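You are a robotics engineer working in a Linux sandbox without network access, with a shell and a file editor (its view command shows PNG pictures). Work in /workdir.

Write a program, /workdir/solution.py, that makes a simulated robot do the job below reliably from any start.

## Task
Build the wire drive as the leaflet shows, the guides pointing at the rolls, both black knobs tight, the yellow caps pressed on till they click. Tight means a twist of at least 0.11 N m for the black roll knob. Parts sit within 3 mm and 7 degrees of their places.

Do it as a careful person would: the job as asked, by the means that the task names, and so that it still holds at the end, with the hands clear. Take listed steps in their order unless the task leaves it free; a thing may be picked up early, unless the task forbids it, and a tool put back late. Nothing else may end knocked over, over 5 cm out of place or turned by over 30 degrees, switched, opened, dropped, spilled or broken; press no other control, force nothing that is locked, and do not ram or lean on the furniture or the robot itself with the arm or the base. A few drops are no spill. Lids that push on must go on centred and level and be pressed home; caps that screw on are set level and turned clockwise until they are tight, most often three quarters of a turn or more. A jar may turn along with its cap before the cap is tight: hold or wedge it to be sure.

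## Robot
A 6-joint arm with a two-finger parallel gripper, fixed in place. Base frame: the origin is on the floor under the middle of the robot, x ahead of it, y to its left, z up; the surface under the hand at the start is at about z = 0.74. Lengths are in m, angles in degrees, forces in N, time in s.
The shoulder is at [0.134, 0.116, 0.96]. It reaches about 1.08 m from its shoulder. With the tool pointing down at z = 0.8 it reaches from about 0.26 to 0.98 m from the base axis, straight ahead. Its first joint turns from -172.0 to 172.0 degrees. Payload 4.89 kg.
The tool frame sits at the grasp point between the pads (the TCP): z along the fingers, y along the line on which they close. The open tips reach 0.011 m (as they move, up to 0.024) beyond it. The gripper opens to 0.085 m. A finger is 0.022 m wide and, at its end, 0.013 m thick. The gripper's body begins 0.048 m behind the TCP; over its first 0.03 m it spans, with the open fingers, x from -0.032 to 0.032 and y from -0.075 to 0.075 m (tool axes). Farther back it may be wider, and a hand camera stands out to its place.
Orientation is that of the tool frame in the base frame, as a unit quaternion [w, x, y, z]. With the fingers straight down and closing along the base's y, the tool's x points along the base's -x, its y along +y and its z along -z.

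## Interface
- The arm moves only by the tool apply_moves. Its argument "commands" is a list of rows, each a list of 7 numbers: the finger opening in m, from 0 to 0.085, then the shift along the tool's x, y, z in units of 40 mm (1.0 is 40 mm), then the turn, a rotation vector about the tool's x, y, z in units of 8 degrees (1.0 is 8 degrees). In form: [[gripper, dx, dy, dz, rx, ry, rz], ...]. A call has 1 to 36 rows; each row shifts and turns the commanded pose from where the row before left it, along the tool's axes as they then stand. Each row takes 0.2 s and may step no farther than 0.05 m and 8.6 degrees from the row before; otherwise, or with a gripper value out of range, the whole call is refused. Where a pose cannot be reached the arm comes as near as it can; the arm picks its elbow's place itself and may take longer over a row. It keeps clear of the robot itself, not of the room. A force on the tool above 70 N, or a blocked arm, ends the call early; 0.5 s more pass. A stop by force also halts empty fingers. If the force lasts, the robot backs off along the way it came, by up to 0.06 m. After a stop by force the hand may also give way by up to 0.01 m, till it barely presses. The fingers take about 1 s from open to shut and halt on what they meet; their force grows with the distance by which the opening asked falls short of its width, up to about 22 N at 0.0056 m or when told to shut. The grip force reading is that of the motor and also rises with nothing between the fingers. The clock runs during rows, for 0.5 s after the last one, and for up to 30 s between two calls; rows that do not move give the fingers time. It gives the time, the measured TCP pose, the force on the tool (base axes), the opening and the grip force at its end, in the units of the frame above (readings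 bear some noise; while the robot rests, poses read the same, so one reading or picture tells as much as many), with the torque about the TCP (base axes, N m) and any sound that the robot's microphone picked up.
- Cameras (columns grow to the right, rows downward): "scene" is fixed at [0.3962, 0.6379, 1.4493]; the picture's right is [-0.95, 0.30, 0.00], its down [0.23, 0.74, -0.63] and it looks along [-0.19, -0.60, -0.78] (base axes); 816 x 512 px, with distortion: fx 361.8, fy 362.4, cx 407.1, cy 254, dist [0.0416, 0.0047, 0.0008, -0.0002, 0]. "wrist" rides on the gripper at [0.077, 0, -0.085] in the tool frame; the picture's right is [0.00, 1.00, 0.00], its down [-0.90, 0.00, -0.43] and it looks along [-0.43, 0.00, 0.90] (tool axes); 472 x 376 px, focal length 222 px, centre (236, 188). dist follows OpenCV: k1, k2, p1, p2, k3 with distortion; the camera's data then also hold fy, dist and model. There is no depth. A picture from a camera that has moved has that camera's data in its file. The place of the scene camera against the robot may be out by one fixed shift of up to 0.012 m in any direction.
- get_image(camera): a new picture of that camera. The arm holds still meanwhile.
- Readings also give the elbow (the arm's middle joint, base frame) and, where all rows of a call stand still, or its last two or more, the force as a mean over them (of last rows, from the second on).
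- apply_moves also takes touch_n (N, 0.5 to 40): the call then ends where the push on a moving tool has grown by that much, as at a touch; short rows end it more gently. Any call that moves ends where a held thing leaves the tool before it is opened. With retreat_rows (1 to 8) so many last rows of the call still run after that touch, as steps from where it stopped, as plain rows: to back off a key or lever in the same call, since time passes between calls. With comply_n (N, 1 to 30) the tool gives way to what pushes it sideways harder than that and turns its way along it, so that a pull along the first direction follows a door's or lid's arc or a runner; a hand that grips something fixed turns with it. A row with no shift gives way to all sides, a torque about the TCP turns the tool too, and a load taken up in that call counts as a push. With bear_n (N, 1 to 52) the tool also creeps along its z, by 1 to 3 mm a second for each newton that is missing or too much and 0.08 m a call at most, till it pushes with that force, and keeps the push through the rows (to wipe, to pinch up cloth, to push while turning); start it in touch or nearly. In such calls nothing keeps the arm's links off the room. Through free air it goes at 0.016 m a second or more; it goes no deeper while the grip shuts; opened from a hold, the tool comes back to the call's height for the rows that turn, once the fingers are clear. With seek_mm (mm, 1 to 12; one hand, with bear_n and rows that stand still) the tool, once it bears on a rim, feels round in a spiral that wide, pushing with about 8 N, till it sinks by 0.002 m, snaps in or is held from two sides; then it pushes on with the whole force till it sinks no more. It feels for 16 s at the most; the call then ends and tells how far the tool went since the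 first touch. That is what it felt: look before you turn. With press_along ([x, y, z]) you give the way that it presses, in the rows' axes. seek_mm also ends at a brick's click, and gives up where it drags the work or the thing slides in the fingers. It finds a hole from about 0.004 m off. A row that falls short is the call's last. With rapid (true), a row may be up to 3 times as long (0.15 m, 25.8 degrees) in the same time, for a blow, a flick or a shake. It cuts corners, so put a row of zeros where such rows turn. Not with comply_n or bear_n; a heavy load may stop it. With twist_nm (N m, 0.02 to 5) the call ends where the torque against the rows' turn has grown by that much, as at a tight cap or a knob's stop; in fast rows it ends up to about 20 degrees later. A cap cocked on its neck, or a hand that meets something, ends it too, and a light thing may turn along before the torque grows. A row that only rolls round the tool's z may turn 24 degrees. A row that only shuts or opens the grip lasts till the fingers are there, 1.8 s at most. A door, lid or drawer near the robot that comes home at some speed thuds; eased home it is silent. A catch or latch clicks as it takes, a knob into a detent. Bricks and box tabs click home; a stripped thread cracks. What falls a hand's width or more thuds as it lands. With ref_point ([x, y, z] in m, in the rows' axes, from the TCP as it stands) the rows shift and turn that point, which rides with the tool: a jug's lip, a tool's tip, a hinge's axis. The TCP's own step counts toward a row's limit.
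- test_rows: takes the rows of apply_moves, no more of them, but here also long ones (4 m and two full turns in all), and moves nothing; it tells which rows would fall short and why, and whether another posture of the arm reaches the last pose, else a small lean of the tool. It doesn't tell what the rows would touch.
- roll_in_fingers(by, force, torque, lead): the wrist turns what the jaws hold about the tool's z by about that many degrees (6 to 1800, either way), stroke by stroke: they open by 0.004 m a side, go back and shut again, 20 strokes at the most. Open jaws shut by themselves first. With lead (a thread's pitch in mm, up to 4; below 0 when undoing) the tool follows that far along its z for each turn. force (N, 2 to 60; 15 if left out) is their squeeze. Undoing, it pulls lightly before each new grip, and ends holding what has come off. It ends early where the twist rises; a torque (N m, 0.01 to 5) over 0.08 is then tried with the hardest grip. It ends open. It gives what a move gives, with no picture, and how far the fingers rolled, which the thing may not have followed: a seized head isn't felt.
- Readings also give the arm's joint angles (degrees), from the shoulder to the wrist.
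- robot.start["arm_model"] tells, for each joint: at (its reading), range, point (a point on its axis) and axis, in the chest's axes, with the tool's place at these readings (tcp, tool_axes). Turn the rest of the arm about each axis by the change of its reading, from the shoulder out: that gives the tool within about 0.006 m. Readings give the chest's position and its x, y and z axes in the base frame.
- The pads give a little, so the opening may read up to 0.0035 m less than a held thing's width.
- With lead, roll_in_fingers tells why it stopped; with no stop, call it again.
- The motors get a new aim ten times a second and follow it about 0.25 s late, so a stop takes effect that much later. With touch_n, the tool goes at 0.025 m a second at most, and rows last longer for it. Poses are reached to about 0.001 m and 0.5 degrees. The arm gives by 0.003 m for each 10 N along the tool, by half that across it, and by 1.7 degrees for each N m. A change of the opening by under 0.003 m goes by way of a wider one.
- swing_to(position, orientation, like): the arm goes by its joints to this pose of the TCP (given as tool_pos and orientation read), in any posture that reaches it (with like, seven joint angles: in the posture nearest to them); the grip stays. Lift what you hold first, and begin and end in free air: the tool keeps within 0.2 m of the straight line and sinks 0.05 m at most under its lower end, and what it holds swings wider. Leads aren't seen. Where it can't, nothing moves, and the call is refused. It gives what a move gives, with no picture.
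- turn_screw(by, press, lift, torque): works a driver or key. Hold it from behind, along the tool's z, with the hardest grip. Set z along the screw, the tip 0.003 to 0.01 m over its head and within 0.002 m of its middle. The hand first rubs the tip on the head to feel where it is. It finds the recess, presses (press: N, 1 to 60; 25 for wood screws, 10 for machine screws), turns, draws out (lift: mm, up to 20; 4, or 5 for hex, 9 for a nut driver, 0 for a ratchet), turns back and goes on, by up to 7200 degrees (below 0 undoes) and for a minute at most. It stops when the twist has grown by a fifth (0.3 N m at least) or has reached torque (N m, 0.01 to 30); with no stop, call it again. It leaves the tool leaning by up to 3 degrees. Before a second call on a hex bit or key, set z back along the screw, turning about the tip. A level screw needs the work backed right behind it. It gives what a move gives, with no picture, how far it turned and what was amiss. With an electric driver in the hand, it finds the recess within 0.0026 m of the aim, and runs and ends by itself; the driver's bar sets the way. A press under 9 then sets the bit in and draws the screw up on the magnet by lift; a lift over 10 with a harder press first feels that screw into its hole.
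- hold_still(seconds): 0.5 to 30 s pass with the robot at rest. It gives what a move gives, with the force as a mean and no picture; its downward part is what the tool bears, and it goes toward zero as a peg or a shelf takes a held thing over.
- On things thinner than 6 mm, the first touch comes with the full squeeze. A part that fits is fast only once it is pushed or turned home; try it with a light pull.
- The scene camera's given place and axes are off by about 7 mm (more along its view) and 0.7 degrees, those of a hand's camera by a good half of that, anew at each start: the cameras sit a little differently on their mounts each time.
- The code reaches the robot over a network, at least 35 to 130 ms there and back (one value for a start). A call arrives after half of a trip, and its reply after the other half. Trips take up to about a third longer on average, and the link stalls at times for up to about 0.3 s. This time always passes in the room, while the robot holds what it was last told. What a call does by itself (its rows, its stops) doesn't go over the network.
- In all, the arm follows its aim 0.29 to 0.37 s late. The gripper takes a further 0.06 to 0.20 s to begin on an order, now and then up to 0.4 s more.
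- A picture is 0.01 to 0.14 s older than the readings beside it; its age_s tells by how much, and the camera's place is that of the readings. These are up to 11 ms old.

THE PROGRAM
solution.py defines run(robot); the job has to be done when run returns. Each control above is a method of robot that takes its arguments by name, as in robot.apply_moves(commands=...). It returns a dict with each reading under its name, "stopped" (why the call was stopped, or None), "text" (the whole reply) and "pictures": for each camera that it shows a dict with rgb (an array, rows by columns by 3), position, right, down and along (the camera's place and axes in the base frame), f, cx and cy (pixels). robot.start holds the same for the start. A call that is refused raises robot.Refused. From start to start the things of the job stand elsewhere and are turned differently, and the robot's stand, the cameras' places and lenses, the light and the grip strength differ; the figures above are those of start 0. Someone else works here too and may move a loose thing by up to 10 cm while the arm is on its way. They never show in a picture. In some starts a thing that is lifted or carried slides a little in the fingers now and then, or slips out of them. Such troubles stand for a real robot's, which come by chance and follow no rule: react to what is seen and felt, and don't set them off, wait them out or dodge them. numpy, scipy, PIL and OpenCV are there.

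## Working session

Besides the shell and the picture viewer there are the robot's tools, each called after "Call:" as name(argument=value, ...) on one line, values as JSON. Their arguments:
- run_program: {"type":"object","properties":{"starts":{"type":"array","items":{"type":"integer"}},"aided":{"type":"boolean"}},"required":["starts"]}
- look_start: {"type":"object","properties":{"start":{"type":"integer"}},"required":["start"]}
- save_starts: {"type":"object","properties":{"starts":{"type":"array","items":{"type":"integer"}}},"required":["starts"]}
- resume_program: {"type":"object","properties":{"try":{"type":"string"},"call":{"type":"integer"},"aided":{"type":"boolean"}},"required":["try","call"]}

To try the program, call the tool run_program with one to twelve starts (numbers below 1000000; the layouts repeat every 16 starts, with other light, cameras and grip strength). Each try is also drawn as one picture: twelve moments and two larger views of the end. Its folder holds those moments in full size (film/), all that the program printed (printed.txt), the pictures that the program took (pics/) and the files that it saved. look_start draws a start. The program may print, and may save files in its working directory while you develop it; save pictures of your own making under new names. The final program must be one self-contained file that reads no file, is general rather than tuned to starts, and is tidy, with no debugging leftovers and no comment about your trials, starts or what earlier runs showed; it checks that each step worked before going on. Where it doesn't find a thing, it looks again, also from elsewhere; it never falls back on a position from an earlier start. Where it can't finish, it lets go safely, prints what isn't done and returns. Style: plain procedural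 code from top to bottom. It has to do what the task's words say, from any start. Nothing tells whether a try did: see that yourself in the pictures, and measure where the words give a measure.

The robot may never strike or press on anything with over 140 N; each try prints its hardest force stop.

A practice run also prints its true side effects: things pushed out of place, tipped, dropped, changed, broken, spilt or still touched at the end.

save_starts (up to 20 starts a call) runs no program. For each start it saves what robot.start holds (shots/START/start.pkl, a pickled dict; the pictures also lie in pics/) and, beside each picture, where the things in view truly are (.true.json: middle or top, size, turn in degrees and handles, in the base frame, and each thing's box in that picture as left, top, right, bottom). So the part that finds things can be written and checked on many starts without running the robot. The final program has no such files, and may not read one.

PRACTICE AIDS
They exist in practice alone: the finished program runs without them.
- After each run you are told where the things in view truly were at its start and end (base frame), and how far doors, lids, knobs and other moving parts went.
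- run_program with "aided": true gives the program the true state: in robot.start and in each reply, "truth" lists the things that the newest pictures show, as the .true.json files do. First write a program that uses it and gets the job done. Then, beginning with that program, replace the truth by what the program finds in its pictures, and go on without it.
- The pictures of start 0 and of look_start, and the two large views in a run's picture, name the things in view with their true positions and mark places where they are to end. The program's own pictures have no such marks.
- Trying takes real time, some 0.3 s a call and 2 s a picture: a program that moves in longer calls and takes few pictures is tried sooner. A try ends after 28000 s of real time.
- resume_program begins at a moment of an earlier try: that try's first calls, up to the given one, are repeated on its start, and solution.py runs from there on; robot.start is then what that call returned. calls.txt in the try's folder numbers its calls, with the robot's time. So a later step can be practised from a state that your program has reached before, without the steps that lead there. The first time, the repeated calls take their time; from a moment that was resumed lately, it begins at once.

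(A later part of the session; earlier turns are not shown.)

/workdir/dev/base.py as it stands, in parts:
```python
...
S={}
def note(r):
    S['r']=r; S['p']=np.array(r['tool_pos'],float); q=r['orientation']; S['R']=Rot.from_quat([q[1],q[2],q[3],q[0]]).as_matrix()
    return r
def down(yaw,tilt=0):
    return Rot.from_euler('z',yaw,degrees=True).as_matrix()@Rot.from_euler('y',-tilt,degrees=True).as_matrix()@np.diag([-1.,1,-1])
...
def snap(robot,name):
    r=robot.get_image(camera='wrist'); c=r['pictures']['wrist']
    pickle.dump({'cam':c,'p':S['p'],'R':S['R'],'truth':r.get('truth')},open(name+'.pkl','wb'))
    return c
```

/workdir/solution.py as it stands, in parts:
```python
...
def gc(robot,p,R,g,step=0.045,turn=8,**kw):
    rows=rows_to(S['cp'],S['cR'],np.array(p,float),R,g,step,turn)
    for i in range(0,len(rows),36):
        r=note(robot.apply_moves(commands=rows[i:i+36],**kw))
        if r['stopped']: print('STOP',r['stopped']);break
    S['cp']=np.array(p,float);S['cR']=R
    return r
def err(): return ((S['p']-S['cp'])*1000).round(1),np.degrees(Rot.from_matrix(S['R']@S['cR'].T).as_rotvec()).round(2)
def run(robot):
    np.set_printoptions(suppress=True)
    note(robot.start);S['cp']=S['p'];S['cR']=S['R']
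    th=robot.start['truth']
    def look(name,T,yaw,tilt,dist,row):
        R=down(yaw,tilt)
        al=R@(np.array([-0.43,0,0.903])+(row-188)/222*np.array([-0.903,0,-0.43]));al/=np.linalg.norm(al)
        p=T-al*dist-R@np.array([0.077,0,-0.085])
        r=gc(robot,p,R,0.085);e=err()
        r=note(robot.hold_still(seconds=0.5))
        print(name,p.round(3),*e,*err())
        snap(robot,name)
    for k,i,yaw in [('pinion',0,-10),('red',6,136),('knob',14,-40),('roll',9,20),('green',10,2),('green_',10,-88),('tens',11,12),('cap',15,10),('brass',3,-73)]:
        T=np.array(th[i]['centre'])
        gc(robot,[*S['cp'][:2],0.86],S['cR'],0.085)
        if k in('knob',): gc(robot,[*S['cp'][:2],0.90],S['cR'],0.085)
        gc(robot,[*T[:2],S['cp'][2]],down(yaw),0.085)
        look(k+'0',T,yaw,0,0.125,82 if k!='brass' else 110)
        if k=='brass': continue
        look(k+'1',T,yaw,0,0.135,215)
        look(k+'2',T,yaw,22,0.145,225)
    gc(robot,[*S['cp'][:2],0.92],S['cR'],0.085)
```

View /workdir/v/a.jpg

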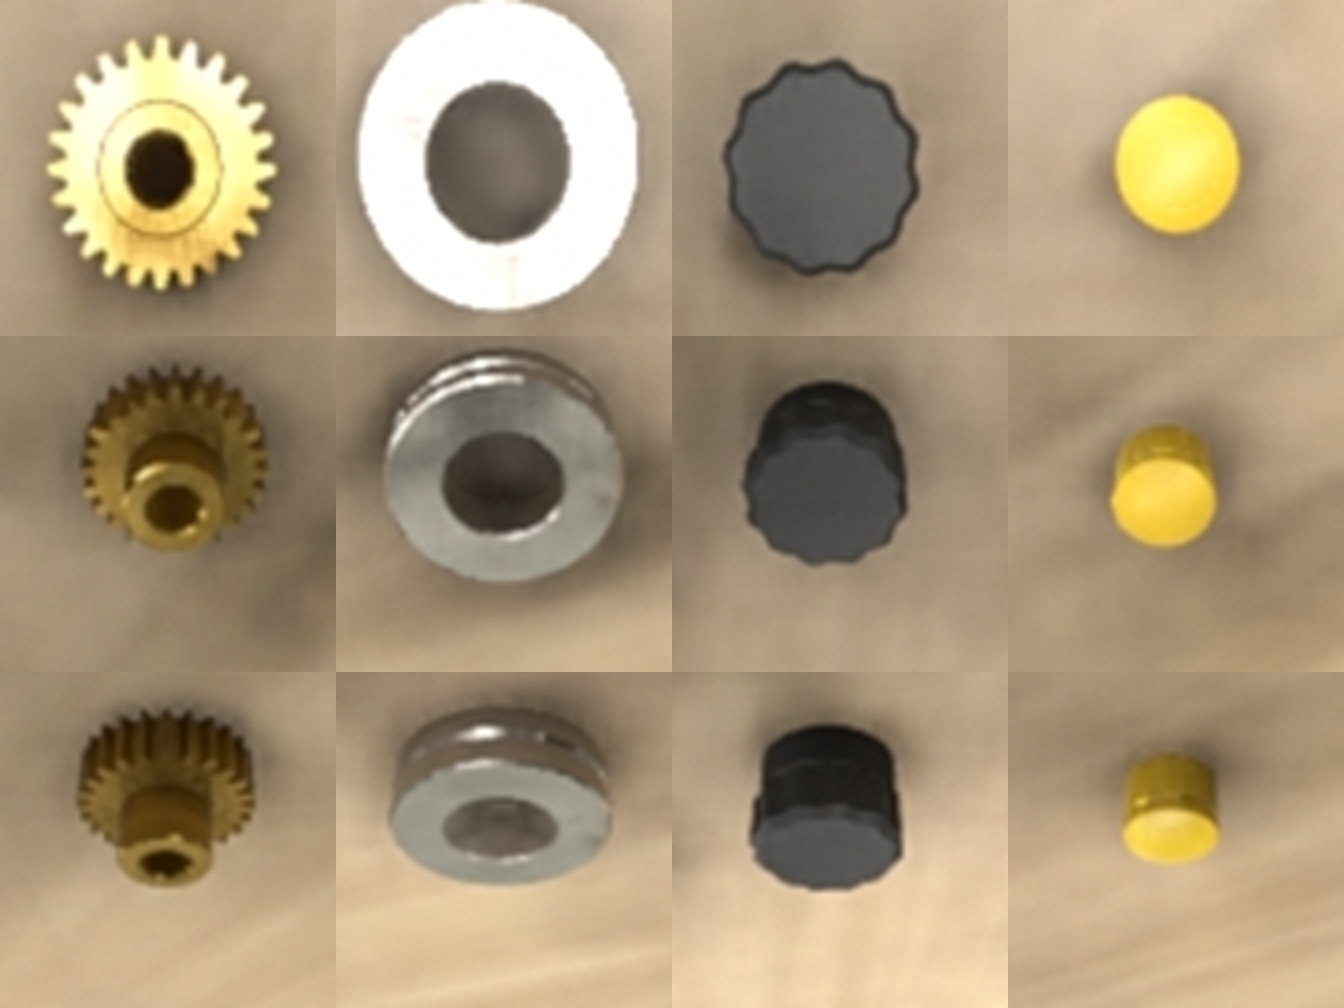

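View /workdir/v/b.jpg

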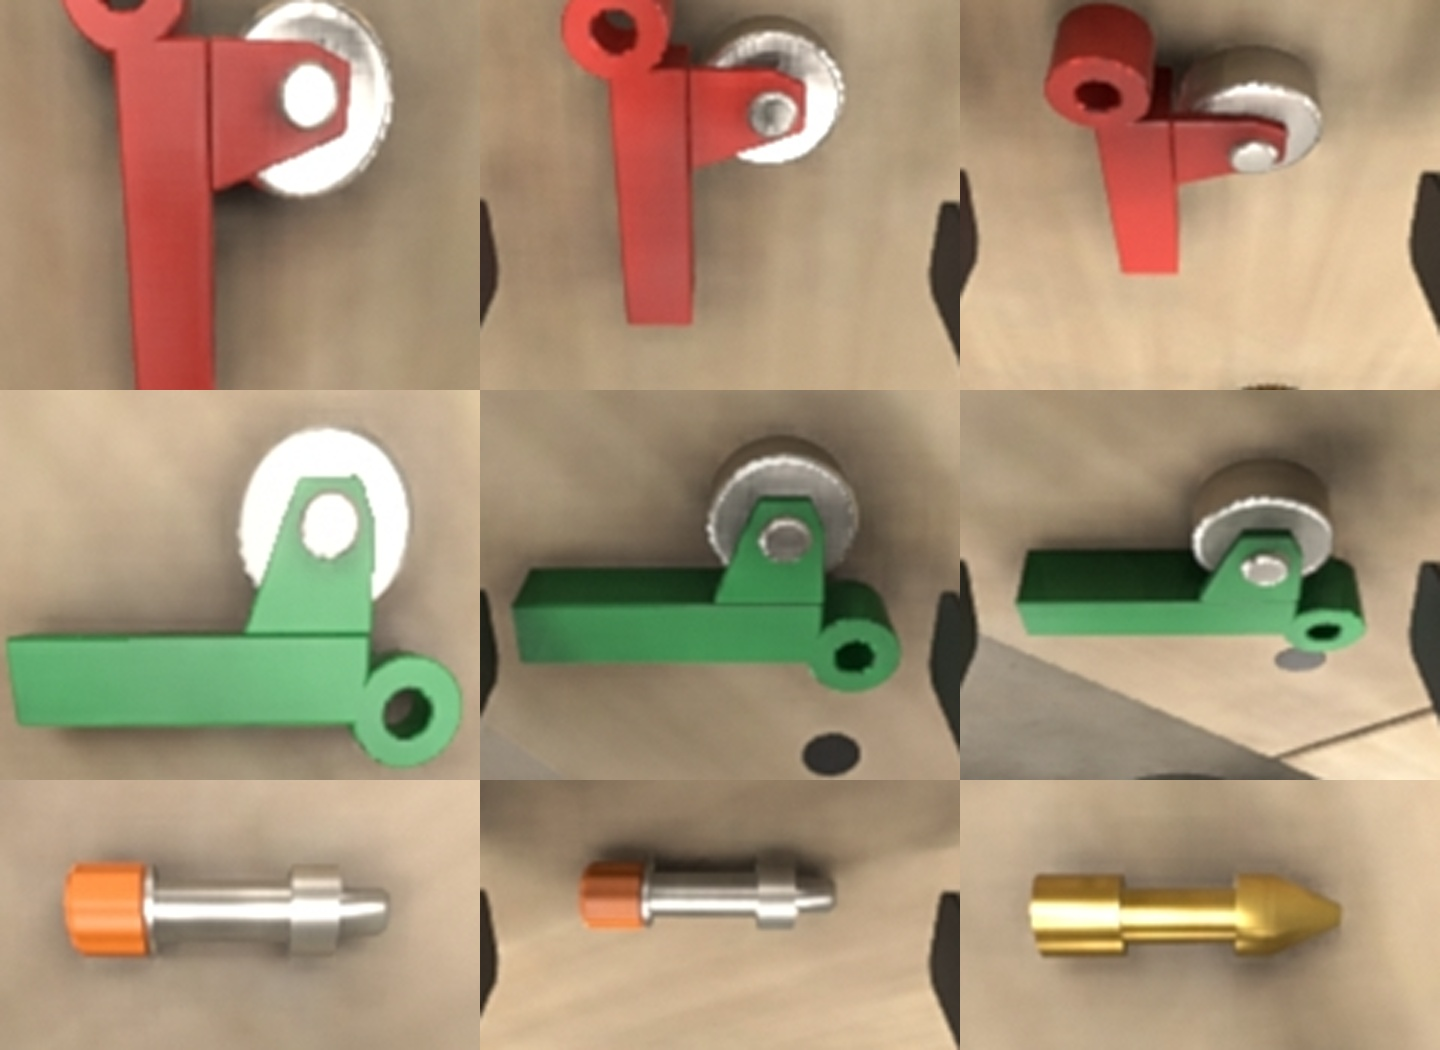

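```bash
cd /workdir
cat > dev/eng.py <<'E'
import numpy as np, cv2
from scipy.spatial import ConvexHull
from scipy.spatial.transform import Rotation as Rot

def prism(outline, z0, z1):
    return np.array([[x, y, z] for z in (z0, z1) for x, y in outline], float)
def box(x0, x1, y0, y1, z0, z1):
    return prism([(x0, y0), (x1, y0), (x1, y1), (x0, y1)], z0, z1)
def post(x, y, *rings):
    a = np.arange(32) * np.pi / 16
    return np.array([[x + r * np.cos(t), y + r * np.sin(t), z] for z, r in rings for t in a])
def rod(z, *rings):
    return post(0, 0, *rings)[:, [2, 0, 1]] + [0, 0, z]
def make_model(solids):
    corners, ends, normals, planes = [], [], [], []
    count = 0
    for solid in solids:
        hull = ConvexHull(solid / 1000)
        eq = hull.equations
        for a, (face, others) in enumerate(zip(hull.simplices, hull.neighbors)):
            for k, b in enumerate(others):
                if a < b and eq[a, :3] @ eq[b, :3] < 0.9999:
                    ends.append(np.delete(face, k) + count)
                    normals.append([eq[a, :3], eq[b, :3]])
        corners.append(solid / 1000)
        planes.append(np.unique(eq.round(6), axis=0))
        count += len(solid)
    normals = np.array(normals)
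    return {"corners": np.vstack(corners), "ends": np.array(ends), "normals": normals, "planes": planes,
            "sharp": (normals[:, 0] * normals[:, 1]).sum(1) < 0.8}
def hidden(planes, points, eye):
    out = np.zeros(len(points), bool)
    ray = eye - points
    ray /= np.linalg.norm(ray, axis=1)[:, None]
    for eq in planes:
        gap = points @ eq[:, :3].T + eq[:, 3] + 5e-5
        rate = ray @ eq[:, :3].T
        t = -gap / np.where(np.abs(rate) < 1e-9, 1e-9, rate)
        enter = np.where(rate < 0, t, 0).max(1)
        leave = np.where(rate >= 0, t, 1).min(1)
        out |= leave > np.maximum(enter, 0)
    return out
def visible_edges(model, eye, spacing):
    a, b = model["corners"][model["ends"].T]
    facing = np.einsum("ijk,ik->ij", model["normals"], eye - a) > 0
    seen = np.flatnonzero((facing[:, 0] != facing[:, 1]) | (model["sharp"] & facing[:, 0]))
    length = np.linalg.norm(b - a, axis=1)[seen]
    total = np.cumsum(length)
    s = np.arange(spacing / 2, total[-1], spacing)
    k = np.searchsorted(total, s)
    e, t = seen[k], (total[k] - s) / length[k]
    points = a[e] + (b - a)[e] * t[:, None]
    keep = ~hidden(model["planes"], points, eye)
    return points[keep], ((b - a)[e] / length[k, None])[keep], e[keep], t[keep]
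def pose(R, p):
    T = np.eye(4); T[:3, :3], T[:3, 3] = R, p
    return T
def small(x):
    return pose(Rot.from_rotvec(x[3:6]).as_matrix(), x[:3])
def flat(x, y, z, yaw):
    return pose(Rot.from_euler("z", yaw).as_matrix(), [x, y, z])
def apply(T, P):
    return P @ T[:3, :3].T + T[:3, 3]
inv = np.linalg.inv
def project(Q):
    return 222 * Q[:, :2] / Q[:, 2:] + [235.5, 187.5]
def edge_peaks(img, uv, normal, reach):
    s = np.arange(-reach - 1, reach + 1.01, 0.5)
    tangent = normal[:, ::-1] * [1, -1]
    prof = 0
    for side in (-0.8, 0, 0.8):
        grid = (uv + side * tangent)[:, None] + s[None, :, None] * normal[:, None]
        prof = prof + cv2.remap(img, grid.astype(np.float32), None, cv2.INTER_CUBIC, borderMode=cv2.BORDER_REPLICATE) / 3
    g = np.linalg.norm(prof[:, 2:] - prof[:, :-2], axis=2)
    left, mid, right = g[:, :-2], g[:, 1:-1], g[:, 2:]
    peak = (mid > left) & (mid >= right)
    place = s[2:-2] + 0.25 * (left - right) / np.minimum(left - 2 * mid + right, -1e-6) * peak
    return place, np.where(peak, mid, 0)
MOUNT = pose(Rot.from_matrix(np.array([[0, 1, 0], [-.9030, 0, -.4297], [-.4297, 0, .9030]]).T).as_matrix(), [0.077, 0, -0.085])
def cam_pose(c):
    return pose(Rot.from_matrix(np.array([c["right"], c["down"], c["along"]]).T).as_matrix(), c["position"])
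E
cat > dev/shape.py <<'E'
# joint fit of shape parameters, poses and camera correction (development only)
import sys; sys.path.insert(0,'/workdir/dev')
from eng import *
import pickle
np.set_printoptions(suppress=True,linewidth=170)
def finger_mask():
    m=np.zeros((376,472),np.uint8)
    L=np.array([(0,262),(60,262),(105,250),(128,226),(140,219),(163,219),(167,250),(140,316),(140,345),(236,345),(236,376),(0,376)])
    cv2.fillPoly(m,[L,np.c_[471-L[:,0],L[:,1]]],1);return m>0
FM=finger_mask()
def load(f,src='cam'):
    d=pickle.load(open(f,'rb'));c=d['cam']
    T=cam_pose(c)
    if src=='tool': T=pose(d['R'],d['p'])@MOUNT
    if src=='mix':
        H=T@inv(MOUNT);H[:3,3]=d['p'];T=H@MOUNT
    return {'img':c['rgb'].astype(np.float32),'T':T,'rgb':c['rgb'],'mask':FM}
def fit(groups,P,free,sigmas=(3,2,1.5,1,.7,.5,.5,.4),spacing=0.0012,verbose=True):
    """groups: list of (solids(P), pose(P), views, cam(P)); P dict; free: name->prior sigma"""
    keys=list(free);P=dict(P);P0=dict(P)
    for sg in sigmas:
        data=[]
        for sol,po,views,cf in groups:
            m=make_model(sol(P))
            for vi,v in enumerate(views):
                M=inv(v['T']@cf(P,vi))@po(P)
                pts,d,e,t=visible_edges(m,inv(M)[:3,3],spacing)
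                uv=project(apply(M,pts));tg=project(apply(M,pts+d*1e-4))-uv;ln=np.linalg.norm(tg,axis=1);tg/=ln[:,None];n=tg[:,::-1]*[1,-1]
                ok=(uv[:,0]>5)&(uv[:,0]<466)&(uv[:,1]>5)&(uv[:,1]<370)&(ln>0.04)
                ok[ok]=~v['mask'][uv[ok,1].round().astype(int),uv[ok,0].round().astype(int)]
                uv,n,e,t=uv[ok],n[ok],e[ok],t[ok]
                pl,st=edge_peaks(v['img'],uv,n,np.ceil(2.5*sg))
                sc=st/(st+25)*np.exp(-pl**2/2/(1.3*sg)**2);k=sc.argmax(1);i=np.arange(len(k))
                data.append((m['ends'][e],t,uv+n*pl[i,k][:,None],n,(st/(st+25))[i,k]*(st[i,k]>4)))
        def res(P):
            out=[];j=0
            for sol,po,views,cf in groups:
                V=np.vstack(sol(P))/1000
                for vi,v in enumerate(views):
                    en,t,q,n,w=data[j];j+=1
                    pts=V[en[:,0]]+(V[en[:,1]]-V[en[:,0]])*t[:,None]
                    out.append(((project(apply(inv(v['T']@cf(P,vi))@po(P),pts))-q)*n).sum(1))
            return np.concatenate(out)
        w0=np.concatenate([d[4] for d in data]);r0=res(P)
        J=np.array([(res({**P,k:P[k]+1e-3})-r0)/1e-3 for k in keys]).T
        pr=np.array([1/free[k]**2 for k in keys]);off=np.array([P[k]-P0[k] for k in keys]);dx=np.zeros(len(keys))
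        for it in range(6):
            r=r0+J@dx;w=w0/(1+(r/sg*1.3)**2)**2/0.5**2
            A=J.T@(J*w[:,None])+np.diag(pr);dx=np.linalg.solve(A,-J.T@(w*r0)-pr*off)
        for k,d in zip(keys,dx): P[k]+=d
    r=res(P)
    if verbose: print('n',len(r),'med |r| %.3f'%np.median(np.abs(r[w0>.3])),'inl %.3f'%((np.abs(r)<.4)*w0).mean())
    return P
def draw(sol,po,v,C,z=4,crop=None):
    m=make_model(sol);M=inv(v['T']@C)@po
    pts=visible_edges(m,inv(M)[:3,3],0.0012)[0];uv=project(apply(M,pts))
    if crop is None:
        lo=np.maximum(uv.min(0)-8,0).astype(int);hi=np.minimum(uv.max(0)+8,[472,376]).astype(int)
    else: lo,hi=np.array(crop[:2]),np.array(crop[2:])
    im=cv2.resize(v['rgb'][lo[1]:hi[1],lo[0]:hi[0],::-1],None,fx=z,fy=z,interpolation=cv2.INTER_CUBIC)
    for q in (uv-lo+.5)*z-.5: cv2.circle(im,(int(round(q[0])),int(round(q[1]))),1,(255,0,255),-1)
    return im
def camcor(P,pre='c'): return small(np.r_[[P[pre+k]/1000 for k in 'xyz'],np.radians([P[pre+k] for k in 'abc'])])
E
cat > dev/fitdrive.py <<'E'
from shape import *
P=dict(x=629.7,y=19.7,z=811,yaw=-90.3,cx=0,cy=0,cz=0,ca=0,cb=0,cc=0,
 pw=107,pf=-46,pb=112,pt=8,pi=4,po=87.5,p0=47.5,p1=73.5,ph=10,
 sv=18,su=8.5,sw=7.5,st=2.5,sh=6,sf=5.2,s0=14.5,
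 c0=74,c1=93,cw=10.4,ci=5.5,ch=17,cf=8,cm=14,cj=7.5,
 tu=66,t0=83,t1=105,tw=10.6,ti=5.5,th=19,tf=10,tm=16,tj=7.5,
 fv=-20.8,fr=3.8,fh=21,fc=1.2,gu=31.2,gr=4.5,gh=20,gc=1.2,tr=2.7,tt=28.5,vu=15.5,vv=62,vr=4,vh=33.7,vc=1.2)
def sol(P):
    g=type('o',(),P);L=[box(-g.pw,g.pw,g.pf,g.pb,-g.pt,0),post(0,g.fv,(0,g.fr),(g.fh-g.fc,g.fr),(g.fh,g.fr-g.fc)),
      box(-g.su-g.st,g.su+g.st,g.sv+g.sw,g.sv+g.sw+g.st,0,g.sh),box(-g.sf,g.sf,g.sv-g.sw-g.st,g.sv-g.sw,0,g.sh)]
    def wall(a,b,w,i,j,f,m,h): return np.array([[x,y,z] for x in(a,b) for y,z in[(w,0),(i,0),(i,m),(j,h),(w,h)]])
    H=[box(g.pi,g.po,g.p0,g.p1,0,g.ph),box(g.su,g.su+g.st,g.s0,g.sv+g.sw,0,g.sh),
       post(g.gu,0,(0,g.gr),(g.gh-g.gc,g.gr),(g.gh,g.gr-g.gc)),post(g.gu,0,(g.gh,g.tr),(g.tt-.7,g.tr),(g.tt,g.tr-.7)),
       post(g.vu,g.vv,(g.ph,g.vr),(g.vh-g.vc,g.vr),(g.vh,g.vr-g.vc)),
       box(g.c0,g.c1,g.sv-g.cw+.1,g.sv+g.cw-.1,0,g.cf),box(g.tu-g.tw+.1,g.tu+g.tw-.1,g.t0,g.t1,0,g.tf)]
    for s in(1,-1):
        H.append(wall(g.c0,g.c1,g.cw,g.ci,g.cj,g.cf,g.cm,g.ch)*[1,s,1]+[0,g.sv,0])
        H.append((wall(g.t0,g.t1,g.tw,g.ti,g.tj,g.tf,g.tm,g.th)*[1,s,1]+[0,g.tu,0])[:,[1,0,2]])
    return L+H+[h*[-1,1,1] for h in H]
po=lambda P:flat(P['x']/1000,P['y']/1000,P['z']/1000,np.radians(P['yaw']))
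if __name__=='__main__':
  for src in('tool','mix','cam'):
    V=[load(f'/workdir/runs/004_start0/b{i}.pkl',src) for i in range(8)]
    G=[(sol,po,V,lambda P,i:camcor(P))]
    Q=fit(G,P,{k:5 for k in list(P)[:10]},sigmas=(3,2,1.5))
    Q=fit(G,Q,{k:(5 if i<10 else .5) for i,k in enumerate(P)},sigmas=(1.5,1,1,.7,.7,.5,.5,.4,.4))
    print(src,{k:round(float(v),2) for k,v in list(Q.items())[:(12 if src!='cam' else 99)]})
  pickle.dump(Q,open('/workdir/dev/drive0.pkl','wb'))
  cv2.imwrite('/workdir/v/a.jpg',np.vstack([draw(sol(Q),po(Q),V[i],camcor(Q),5,(100,90,370,240)) for i in(2,6)]))
E
cd dev; time python3 fitdrive.py
```

```text
n 20204 med |r| 0.474 inl 0.263
n 20450 med |r| 0.235 inl 0.395
tool {'x': 630.85, 'y': 20.15, 'z': 812.18, 'yaw': -90.27, 'cx': -0.22, 'cy': 1.68, 'cz': -0.88, 'ca': 0.3, 'cb': -0.18, 'cc': 0.36, 'pw': 107.67, 'pf': -46.12}
n 20200 med |r| 0.474 inl 0.269
n 20394 med |r| 0.229 inl 0.402
mix {'x': 630.85, 'y': 20.17, 'z': 812.07, 'yaw': -90.3, 'cx': 0.15, 'cy': 1.5, 'cz': -0.72, 'ca': 0.26, 'cb': -0.3, 'cc': 0.43, 'pw': 108.2, 'pf': -46.24}
n 20218 med |r| 0.482 inl 0.262
n 20439 med |r| 0.230 inl 0.399
cam {'x': 629.58, 'y': 19.78, 'z': 811.89, 'yaw': -90.27, 'cx': -0.0, 'cy': 1.86, 'cz': -0.97, 'ca': 0.4, 'cb': -0.29, 'cc': 0.4, 'pw': 108.0, 'pf': -46.39, 'pb': 112.61, 'pt': 8.14, 'pi': 4.26, 'po': 87.9, 'p0': 47.17, 'p1': 73.91, 'ph': 9.61, 'sv': 18.16, 'su': 8.34, 'sw': 7.41, 'st': 2.67, 'sh': 6.44, 'sf': 5.11, 's0': 14.96, 'c0': 74.66, 'c1': 94.01, 'cw': 10.16, 'ci': 5.2, 'ch': 18.08, 'cf': 9.83, 'cm': 14.65, 'cj': 6.95, 'tu': 67.18, 't0': 83.22, 't1': 104.83, 'tw': 10.46, 'ti': 6.31, 'th': 18.72, 'tf': 11.02, 'tm': 15.96, 'tj': 6.86, 'fv': -20.77, 'fr': 3.86, 'fh': 21.2, 'fc': 0.88, 'gu': 31.36, 'gr': 4.8, 'gh': 21.27, 'gc': 0.28, 'tr': 2.75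, 'tt': 29.45, 'vu': 15.68, 'vv': 62.85, 'vr': 3.84, 'vh': 34.08, 'vc': 1.06}
real	0m46.482s
user	1m16.128s
sys	0m1.045s
```

View /workdir/v/a.jpg

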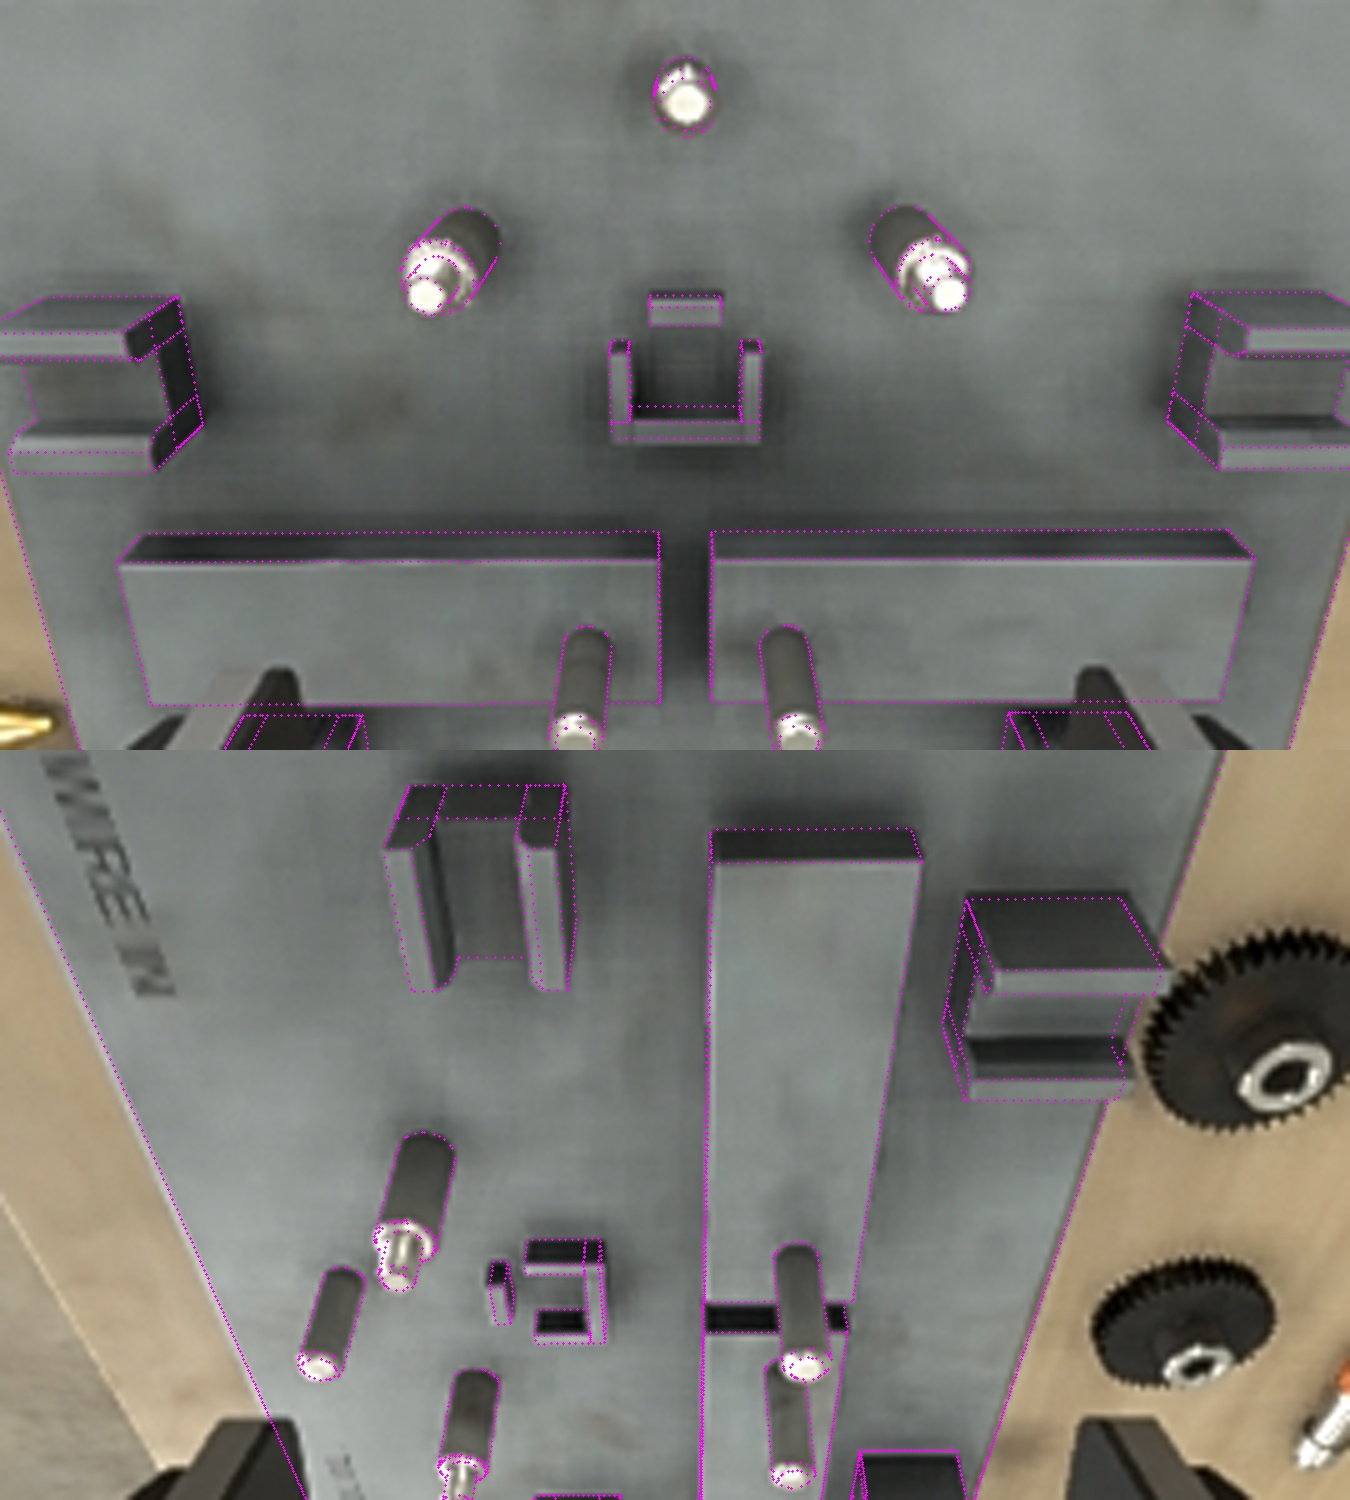

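```bash
cd /workdir; python3 - <<'E'
s=open('dev/base.py').read()
s=s.replace("r=robot.get_image(camera='wrist'); c=","r=note(robot.get_image(camera='wrist')); c=")
t=open('solution.py').read()
s+=t[t.index('def gc('):t.index('def run(')]
open('dev/base.py','w').write(s)
open('solution.py','w').write(s+'''
def run(robot):
    np.set_printoptions(suppress=True)
    note(robot.start);S['cp']=S['p'];S['cR']=S['R']
    C,h=(np.array([0.337,0.540,.815]),43) if S['p'][1]>0 else (np.array([0.662,0.02,.815]),0)
    k=0
    for yaw,tilt,dist,row in [(0,0,.35,130),(0,0,.22,100),(0,0,.17,130),(0,25,.2,188),(60,0,.17,150),(90,0,.30,110),(90,25,.19,188),(160,0,.17,150),(160,0,.28,120),(0,-25,.18,150),(-90,0,.16,150),(-90,25,.25,188),(-150,0,.19,130)]:
        R=down(h+yaw,tilt)
        al=R@(np.array([-0.43,0,0.903])+(row-188)/222*np.array([-0.903,0,-0.43]));al/=np.linalg.norm(al)
        p=C-al*dist-R@np.array([0.077,0,-0.085]);p[2]=max(p[2],.875)
        if k==9: gc(robot,S['cp'],down(h+60),.085)
        r=gc(robot,p,R,0.085)
        r=note(robot.hold_still(seconds=0.5))
        snap(robot,f'd{k}');k+=1
    gc(robot,C+[0,0,.1],down(h-60),.085)
    gc(robot,C+[0,0,.1],down(h),.085)
    rng=np.random.default_rng(0)
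    for i in range(6):
        T=C+[0,0,.08]+rng.uniform(-.02,.02,3)
        gc(robot,T,down(h),.085);out=[]
        for j in range(5):
            e=T-S['p'];out.append((e*1000).round(1));gc(robot,S['cp']+e*(1 if i<3 else .6),down(h),.085)
        print(*out)
    for step in(.045,.01,.003):
      for i in range(2):
        p0=S['p'];gc(robot,S['cp']+[0,0,-.02],down(h),.085,step=step);a=S['p']-p0;note(robot.hold_still(seconds=0.5));b=S['p']-p0;note(robot.hold_still(seconds=1));c=S['p']-p0
        print(step,*(np.array([a,b,c])*1000).round(1));gc(robot,S['cp']+[0,0,.02],down(h),.085)
''')
E
```

```text
(no output)
```

Call:
run_program(starts=[16,21])

```text
start 16: the program crashed; ended at 4 s after 3 calls; force stops 0; side effects: none; picture: runs/007_start16/film.png
truly, at the start (base frame, m): small pinion middle [0.543, 0.121, 0.75], turned -98.0 degrees; guide block middle [0.526, 0.182, 0.756], turned 26.0 degrees; blue inlet guide middle [0.845, 0.141, 0.747], turned 168.0 degrees; brass outlet guide middle [0.77, -0.167, 0.747], turned -81.0 degrees; large gear middle [0.807, 0.029, 0.751], turned -55.0 degrees; feed roll middle [0.605, 0.306, 0.746], turned -50.0 degrees; red pressure arm middle [0.704, 0.24, 0.749], turned 32.0 degrees; orange tensioner middle [0.694, -0.315, 0.747], turned 23.0 degrees; large gear middle [0.821, -0.073, 0.751], turned -70.0 degrees; feed roll middle [0.552, -0.237, 0.746], turned 30.0 degrees; green pressure arm middle [0.673, -0.186, 0.749], turned 70.0 degrees; orange tensioner middle [0.885, -0.115, 0.747], turned 88.0 degrees; black roll knob middle [0.671, 0.368, 0.749], turned 170.0 degrees; yellow pivot cap middle [0.569, 0.396, 0.747], turned 51.0 degrees; black roll knob middle [0.695, -0.379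, 0.749], turned 150.0 degrees; yellow pivot cap middle [0.779, -0.295, 0.747], turned -38.0 degrees
truly, at the end (base frame, m): small pinion middle [0.543, 0.121, 0.75], turned -98.0 degrees; guide block middle [0.526, 0.182, 0.756], turned 26.0 degrees; blue inlet guide middle [0.845, 0.141, 0.747], turned 168.0 degrees; brass outlet guide middle [0.77, -0.167, 0.747], turned -81.0 degrees; large gear middle [0.807, 0.029, 0.751], turned -55.0 degrees; feed roll middle [0.605, 0.306, 0.746], turned -50.0 degrees; red pressure arm middle [0.704, 0.24, 0.749], turned 32.0 degrees; orange tensioner middle [0.694, -0.315, 0.747], turned 23.0 degrees; large gear middle [0.821, -0.073, 0.751], turned -70.0 degrees; feed roll middle [0.552, -0.237, 0.746], turned 30.0 degrees; green pressure arm middle [0.673, -0.186, 0.749], turned 70.0 degrees; orange tensioner middle [0.885, -0.115, 0.747], turned 88.0 degrees; black roll knob middle [0.671, 0.368, 0.749], turned 170.0 degrees; yellow pivot cap middle [0.569, 0.396, 0.747], turned 51.0 degrees; black roll knob middle [0.695, -0.379, 0.749], turned 150.0 degrees; yellow pivot cap middle [0.779, -0.295, 0.747], turned -38.0 degrees
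Traceback (most recent call last):
  File "solution.py", line 48, in run
    snap(robot,f'd{k}');k+=1
    ~~~~^^^^^^^^^^^^^^^
  File "solution.py", line 24, in snap
    r=note(robot.get_image(camera='wrist')); c=r['pictures']['wrist']
  File "solution.py", line 5, in note
    S['r']=r; S['p']=np.array(r['tool_pos'],float); q=r['orientation']; S['R']=Rot.from_quat([q[1],q[2],q[3],q[0]]).as_matrix()
                              ~^^^^^^^^^^^^
KeyError: 'tool_pos'

start 21: the program crashed; ended at 5 s after 3 calls; force stops 0; side effects: none; picture: runs/007_start21/film.png
truly, at the start (base frame, m): small pinion middle [0.125, 0.887, 0.75], turned 60.0 degrees; guide block middle [-0.005, 0.676, 0.756], turned 85.0 degrees; blue inlet guide middle [0.398, 0.727, 0.747], turned 145.0 degrees; brass outlet guide middle [0.574, 0.453, 0.747], turned -163.0 degrees; large gear middle [-0.065, 0.775, 0.751], turned 99.0 degrees; feed roll middle [0.17, 0.676, 0.746], turned 109.0 degrees; red pressure arm middle [0.281, 0.779, 0.749], turned -44.0 degrees; orange tensioner middle [0.508, 0.474, 0.747], turned -147.0 degrees; large gear middle [0.355, 0.343, 0.751], turned -83.0 degrees; feed roll middle [0.591, 0.247, 0.746], turned 156.0 degrees; green pressure arm middle [0.617, 0.118, 0.749], turned -177.0 degrees; orange tensioner middle [0.598, 0.349, 0.747], turned -78.0 degrees; black roll knob middle [0.103, 0.624, 0.749], turned 124.0 degrees; yellow pivot cap middle [0.198, 0.611, 0.747], turned 55.0 degrees; black roll knob middle [0.5, 0.231, 0.749], turned 175.0 degrees; yellow pivot cap middle [0.724, 0.183, 0.747], turned -112.0 degrees
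truly, at the end (base frame, m): small pinion middle [0.125, 0.887, 0.75], turned 60.0 degrees; guide block middle [-0.005, 0.676, 0.756], turned 85.0 degrees; blue inlet guide middle [0.398, 0.727, 0.747], turned 145.0 degrees; brass outlet guide middle [0.574, 0.453, 0.747], turned -163.0 degrees; large gear middle [-0.065, 0.775, 0.751], turned 99.0 degrees; feed roll middle [0.17, 0.676, 0.746], turned 109.0 degrees; red pressure arm middle [0.281, 0.779, 0.749], turned -44.0 degrees; orange tensioner middle [0.508, 0.474, 0.747], turned -147.0 degrees; large gear middle [0.355, 0.343, 0.751], turned -83.0 degrees; feed roll middle [0.591, 0.247, 0.746], turned 156.0 degrees; green pressure arm middle [0.617, 0.118, 0.749], turned -177.0 degrees; orange tensioner middle [0.598, 0.349, 0.747], turned -78.0 degrees; black roll knob middle [0.103, 0.624, 0.749], turned 124.0 degrees; yellow pivot cap middle [0.198, 0.611, 0.747], turned 55.0 degrees; black roll knob middle [0.5, 0.231, 0.749], turned 175.0 degrees; yellow pivot cap middle [0.724, 0.183, 0.747], turned -112.0 degrees
Traceback (most recent call last):
  File "solution.py", line 48, in run
    snap(robot,f'd{k}');k+=1
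    ~~~~^^^^^^^^^^^^^^^
  File "solution.py", line 24, in snap
    r=note(robot.get_image(camera='wrist')); c=r['pictures']['wrist']
  File "solution.py", line 5, in note
    S['r']=r; S['p']=np.array(r['tool_pos'],float); q=r['orientation']; S['R']=Rot.from_quat([q[1],q[2],q[3],q[0]]).as_matrix()
                              ~^^^^^^^^^^^^
KeyError: 'tool_pos'
```

```bash
cd /workdir; sed -i "s/r=note(robot.get_image(camera='wrist')); c=/r=robot.get_image(camera='wrist'); c=/" solution.py dev/base.py
```

```text
(no output)
```

Call:
run_program(starts=[16,5], aided=true)

```text
start 16: the program ran to its end; ended at 122 s after 102 calls; force stops 0; side effects: none; picture: runs/008_start16/film.png
truly, at the start (base frame, m): small pinion middle [0.543, 0.121, 0.75], turned -98.0 degrees; guide block middle [0.526, 0.182, 0.756], turned 26.0 degrees; blue inlet guide middle [0.845, 0.141, 0.747], turned 168.0 degrees; brass outlet guide middle [0.77, -0.167, 0.747], turned -81.0 degrees; large gear middle [0.807, 0.029, 0.751], turned -55.0 degrees; feed roll middle [0.605, 0.306, 0.746], turned -50.0 degrees; red pressure arm middle [0.704, 0.24, 0.749], turned 32.0 degrees; orange tensioner middle [0.694, -0.315, 0.747], turned 23.0 degrees; large gear middle [0.821, -0.073, 0.751], turned -70.0 degrees; feed roll middle [0.552, -0.237, 0.746], turned 30.0 degrees; green pressure arm middle [0.673, -0.186, 0.749], turned 70.0 degrees; orange tensioner middle [0.885, -0.115, 0.747], turned 88.0 degrees; black roll knob middle [0.671, 0.368, 0.749], turned 170.0 degrees; yellow pivot cap middle [0.569, 0.396, 0.747], turned 51.0 degrees; black roll knob middle [0.695, -0.379, 0.749], turned 150.0 degrees; yellow pivot cap middle [0.779, -0.295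, 0.747], turned -38.0 degrees
truly, at the end (base frame, m): small pinion middle [0.543, 0.121, 0.75], turned -98.0 degrees; guide block middle [0.526, 0.182, 0.756], turned 26.0 degrees; blue inlet guide middle [0.845, 0.141, 0.747], turned 168.0 degrees; brass outlet guide middle [0.77, -0.167, 0.747], turned -81.0 degrees; large gear middle [0.807, 0.029, 0.751], turned -55.0 degrees; feed roll middle [0.605, 0.306, 0.746], turned -50.0 degrees; red pressure arm middle [0.704, 0.24, 0.749], turned 32.0 degrees; orange tensioner middle [0.694, -0.315, 0.747], turned 23.0 degrees; large gear middle [0.821, -0.073, 0.751], turned -70.0 degrees; feed roll middle [0.552, -0.237, 0.746], turned 30.0 degrees; green pressure arm middle [0.673, -0.186, 0.749], turned 70.0 degrees; orange tensioner middle [0.885, -0.115, 0.747], turned 88.0 degrees; black roll knob middle [0.671, 0.368, 0.749], turned 170.0 degrees; yellow pivot cap middle [0.569, 0.396, 0.747], turned 51.0 degrees; black roll knob middle [0.695, -0.379, 0.749], turned 150.0 degrees; yellow pivot cap middle [0.779, -0.295, 0.747], turned -38.0 degrees
[ 2.2  0.4 -1.6] [-0.6 -0.5  0.2] [0.1 0.1 0.2] [0.1 0.2 0.2] [-0.7 -0.3  0.2]
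[ 0.8 -0.4 -0.3] [ 0.3  0.1 -0.3] [-0.4 -0.3 -0.4] [0.2 0.2 0.5] [0.3 0.2 0.5]
[ 0.3 -1.2 -0.8] [-0.5  0.8 -0.4] [-0.  -0.1  0.2] [1.1 0.5 0.4] [-0.4 -0.8 -0.9]
[ 0.1 -1.6 -0.3] [ 0.5 -0.4 -0.8] [ 0.5 -0.4 -0.8] [-0.3  0.2  0.3] [-0.3  0.2  0.3]
[ 1.5 -1.5 -0.2] [ 0.2 -0.1 -0.5] [-0.2  0.8  0.3] [-1.1 -0.2  0.1] [-0.9 -0.1 -0. ]
[ 0.   0.6 -1. ] [ 0.3  0.4 -0.1] [-0.6 -0.2  0.2] [ 0.1 -1.  -0. ] [-0.3  0.  -0. ]
0.045 [ -0.8  -0.6 -19.8] [ -0.6  -0.6 -19.9] [ -0.6  -0.6 -19.9]
0.045 [  0.    0.3 -19.8] [  0.    0.3 -19.7] [  0.    0.3 -19.7]
0.01 [  0.7  -0.2 -20. ] [  0.7  -0.2 -19.8] [  0.7  -0.2 -19.9]
0.01 [ -1.4   0.5 -19.7] [ -1.3   0.5 -19.6] [ -1.3   0.5 -19.6]
0.003 [  1.   -0.6 -20. ] [  0.9  -0.6 -19.9] [  0.9  -0.6 -19.9]
0.003 [ -0.3  -1.  -18.5] [ -0.3  -1.  -18.3] [ -0.3  -1.  -18.4]

start 5: the program ran to its end; ended at 111 s after 102 calls; force stops 0; side effects: none; picture: runs/008_start5/film.png
truly, at the start (base frame, m): small pinion middle [0.125, 0.887, 0.75], turned 60.0 degrees; guide block middle [-0.005, 0.676, 0.756], turned 85.0 degrees; blue inlet guide middle [0.399, 0.727, 0.747], turned 145.0 degrees; brass outlet guide middle [0.574, 0.453, 0.747], turned -163.0 degrees; large gear middle [-0.065, 0.775, 0.751], turned 99.0 degrees; feed roll middle [0.17, 0.676, 0.746], turned 109.0 degrees; red pressure arm middle [0.281, 0.779, 0.749], turned -44.0 degrees; orange tensioner middle [0.508, 0.473, 0.747], turned -147.0 degrees; large gear middle [0.355, 0.343, 0.751], turned -83.0 degrees; feed roll middle [0.591, 0.247, 0.746], turned 156.0 degrees; green pressure arm middle [0.617, 0.117, 0.749], turned -178.0 degrees; orange tensioner middle [0.598, 0.349, 0.747], turned -78.0 degrees; black roll knob middle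 [0.103, 0.624, 0.749], turned 124.0 degrees; yellow pivot cap middle [0.198, 0.611, 0.747], turned 55.0 degrees; black roll knob middle [0.501, 0.23, 0.749], turned 175.0 degrees; yellow pivot cap middle [0.724, 0.183, 0.747], turned -112.0 degrees
truly, at the end (base frame, m): small pinion middle [0.125, 0.887, 0.75], turned 60.0 degrees; guide block middle [-0.005, 0.676, 0.756], turned 85.0 degrees; blue inlet guide middle [0.399, 0.727, 0.747], turned 145.0 degrees; brass outlet guide middle [0.574, 0.453, 0.747], turned -163.0 degrees; large gear middle [-0.065, 0.775, 0.751], turned 99.0 degrees; feed roll middle [0.17, 0.676, 0.746], turned 109.0 degrees; red pressure arm middle [0.281, 0.779, 0.749], turned -44.0 degrees; orange tensioner middle [0.508, 0.473, 0.747], turned -147.0 degrees; large gear middle [0.355, 0.343, 0.751], turned -83.0 degrees; feed roll middle [0.591, 0.247, 0.746], turned 156.0 degrees; green pressure arm middle [0.617, 0.117, 0.749], turned -178.0 degrees; orange tensioner middle [0.598, 0.349, 0.747], turned -78.0 degrees; black roll knob middle [0.103, 0.624, 0.749], turned 124.0 degrees; yellow pivot cap middle [0.198, 0.611, 0.747], turned 55.0 degrees; black roll knob middle [0.501, 0.23, 0.749], turned 175.0 degrees; yellow pivot cap middle [0.724, 0.183, 0.747], turned -112.0 degrees
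[ 1.1 -1.2 -0.3] [-0.3  0.9 -0.9] [ 0.3 -0.3  0.4] [-0.8 -0.5  0.6] [ 0.3  0.4 -0.4]
[ 1.8 -1.1 -0.3] [-0.5 -0.5 -0.4] [-0.5  0.5  0.7] [-0.4  0.5  0.7] [ 0.4 -0.7 -0.5]
[ 1.3 -0.7  0.6] [-0.5 -0.  -0.6] [ 0.4 -0.2 -0.4] [-0.3 -0.1 -0.4] [-0.2 -0.1 -0.3]
[ 0.9 -1.3 -0.2] [0.1 0.  0.5] [0.2 0.  0.4] [0.2 0.  0.4] [-0.5  0.4 -0.6]
[ 0.8 -0.9 -0.8] [-0.2  0.1  0.4] [-0.1  0.1  0.3] [ 0.9 -0.4  0.4] [-0.2  0.  -0.9]
[ 0.   0.8 -1. ] [ 0.7 -0.2 -0. ] [-0.1  0.8 -0. ] [-0.3  0.   0.2] [ 0.7 -0.3  0.1]
0.045 [  0.2   0.5 -20.2] [  0.2   0.4 -20.5] [  0.2   0.4 -20.4]
0.045 [ -1.2  -0.4 -20.4] [ -1.1  -0.4 -20. ] [ -1.1  -0.4 -20.1]
0.01 [  1.2  -0.6 -18.8] [  1.3  -0.7 -18.6] [  1.3  -0.7 -18.6]
0.01 [ -0.2   0.1 -20.3] [ -0.1   0.1 -20. ] [ -0.1   0.1 -20. ]
0.003 [  1.3  -0.3 -20.1] [  1.3  -0.3 -19.9] [  1.3  -0.3 -20. ]
0.003 [  0.4   0.9 -20.8] [  0.3   0.9 -20.6] [  0.3   0.9 -20.6]
```

```bash
cd /workdir/dev; cat > fitdrive2.py <<'E'
from fitdrive import *
Q=pickle.load(open('drive0.pkl','rb'))
sets={'A':([f'004_start0/b{i}' for i in range(8)],(629.6,19.8,-90.27)),'B':([f'008_start16/d{i}' for i in range(13)],(629.4,19.4,-90.27)),'C':([f'008_start5/d{i}' for i in range(13)],(313.5,517.5,-47))}
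shape=list(Q)[10:];P={k:Q[k] for k in shape};G=[];pk=[]
for s,(fs,(x,y,yaw)) in sets.items():
    V=[load(f'/workdir/runs/{f}.pkl') for f in fs]
    P.update({s+'x':x,s+'y':y,s+'z':812,s+'w':yaw,**{s+'c'+k:0 for k in 'xyzabc'}})
    g=(sol,lambda P,s=s:flat(P[s+'x']/1000,P[s+'y']/1000,P[s+'z']/1000,np.radians(P[s+'w'])),V,lambda P,i,s=s:camcor(P,s+'c'))
    ks=[k for k in P if k[0]==s];pk+=ks
    P=fit([g],P,{k:5 for k in ks},sigmas=(6,5,4,3,2,1.5,1),spacing=.003);G.append(g)
    print({k:round(float(P[k]),2) for k in ks})
for rep in range(2):
    P=fit(G,P,{**{k:2 for k in shape},**{k:5 for k in pk}},sigmas=(1,.7,.7,.5,.5,.5),spacing=.0025)
    print({k:round(float(v),2) for k,v in P.items()})
pickle.dump(P,open('drive1.pkl','wb'))
for (s,_),g in zip(sets.items(),G):
  for v in g[2]:
    R=fit([(g[0],g[1],[v],g[3])],P,{s+'x':3,s+'y':3,s+'z':3,s+'w':3},sigmas=(1,.7,.5,.5),spacing=.002,verbose=False)
    print(s,np.array([R[s+k]-P[s+k] for k in 'xyzw']).round(2),end=' ')
E
export OMP_NUM_THREADS=1; time python3 fitdrive2.py
```

```text
n 8177 med |r| 0.266 inl 0.394
{'Ax': 629.58, 'Ay': 19.74, 'Az': 811.92, 'Aw': -90.27, 'Acx': 0.01, 'Acy': 1.94, 'Acz': -0.95, 'Aca': 0.41, 'Acb': -0.29, 'Acc': 0.39}Traceback (most recent call last):
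  File "/workdir/dev/fitdrive2.py", line 10, in <module>
    P=fit([g],P,{k:5 for k in ks},sigmas=(6,5,4,3,2,1.5,1),spacing=.003);G.append(g)
  File "/workdir/dev/shape.py", line 32, in fit
    pl,st=edge_peaks(v['img'],uv,n,np.ceil(2.5*sg))
          ~~~~~~~~~~^^^^^^^^^^^^^^^^^^^^^^^^^^^^^^^
  File "/workdir/dev/eng.py", line 73, in edge_peaks
    prof = prof + cv2.remap(img, grid.astype(np.float32), None, cv2.INTER_CUBIC, borderMode=cv2.BORDER_REPLICATE) / 3
                  ~~~~~~~~~^^^^^^^^^^^^^^^^^^^^^^^^^^^^^^^^^^^^^^^^^^^^^^^^^^^^^^^^^^^^^^^^^^^^^^^^^^^^^^^^^^^^^^
cv2.error: OpenCV(4.12.0) /io/opencv/modules/imgproc/src/imgwarp.cpp:1703: error: (-215:Assertion failed) !_map1.empty() in function 'remap'


real	0m5.412s
user	0m4.727s
sys	0m0.472s
```

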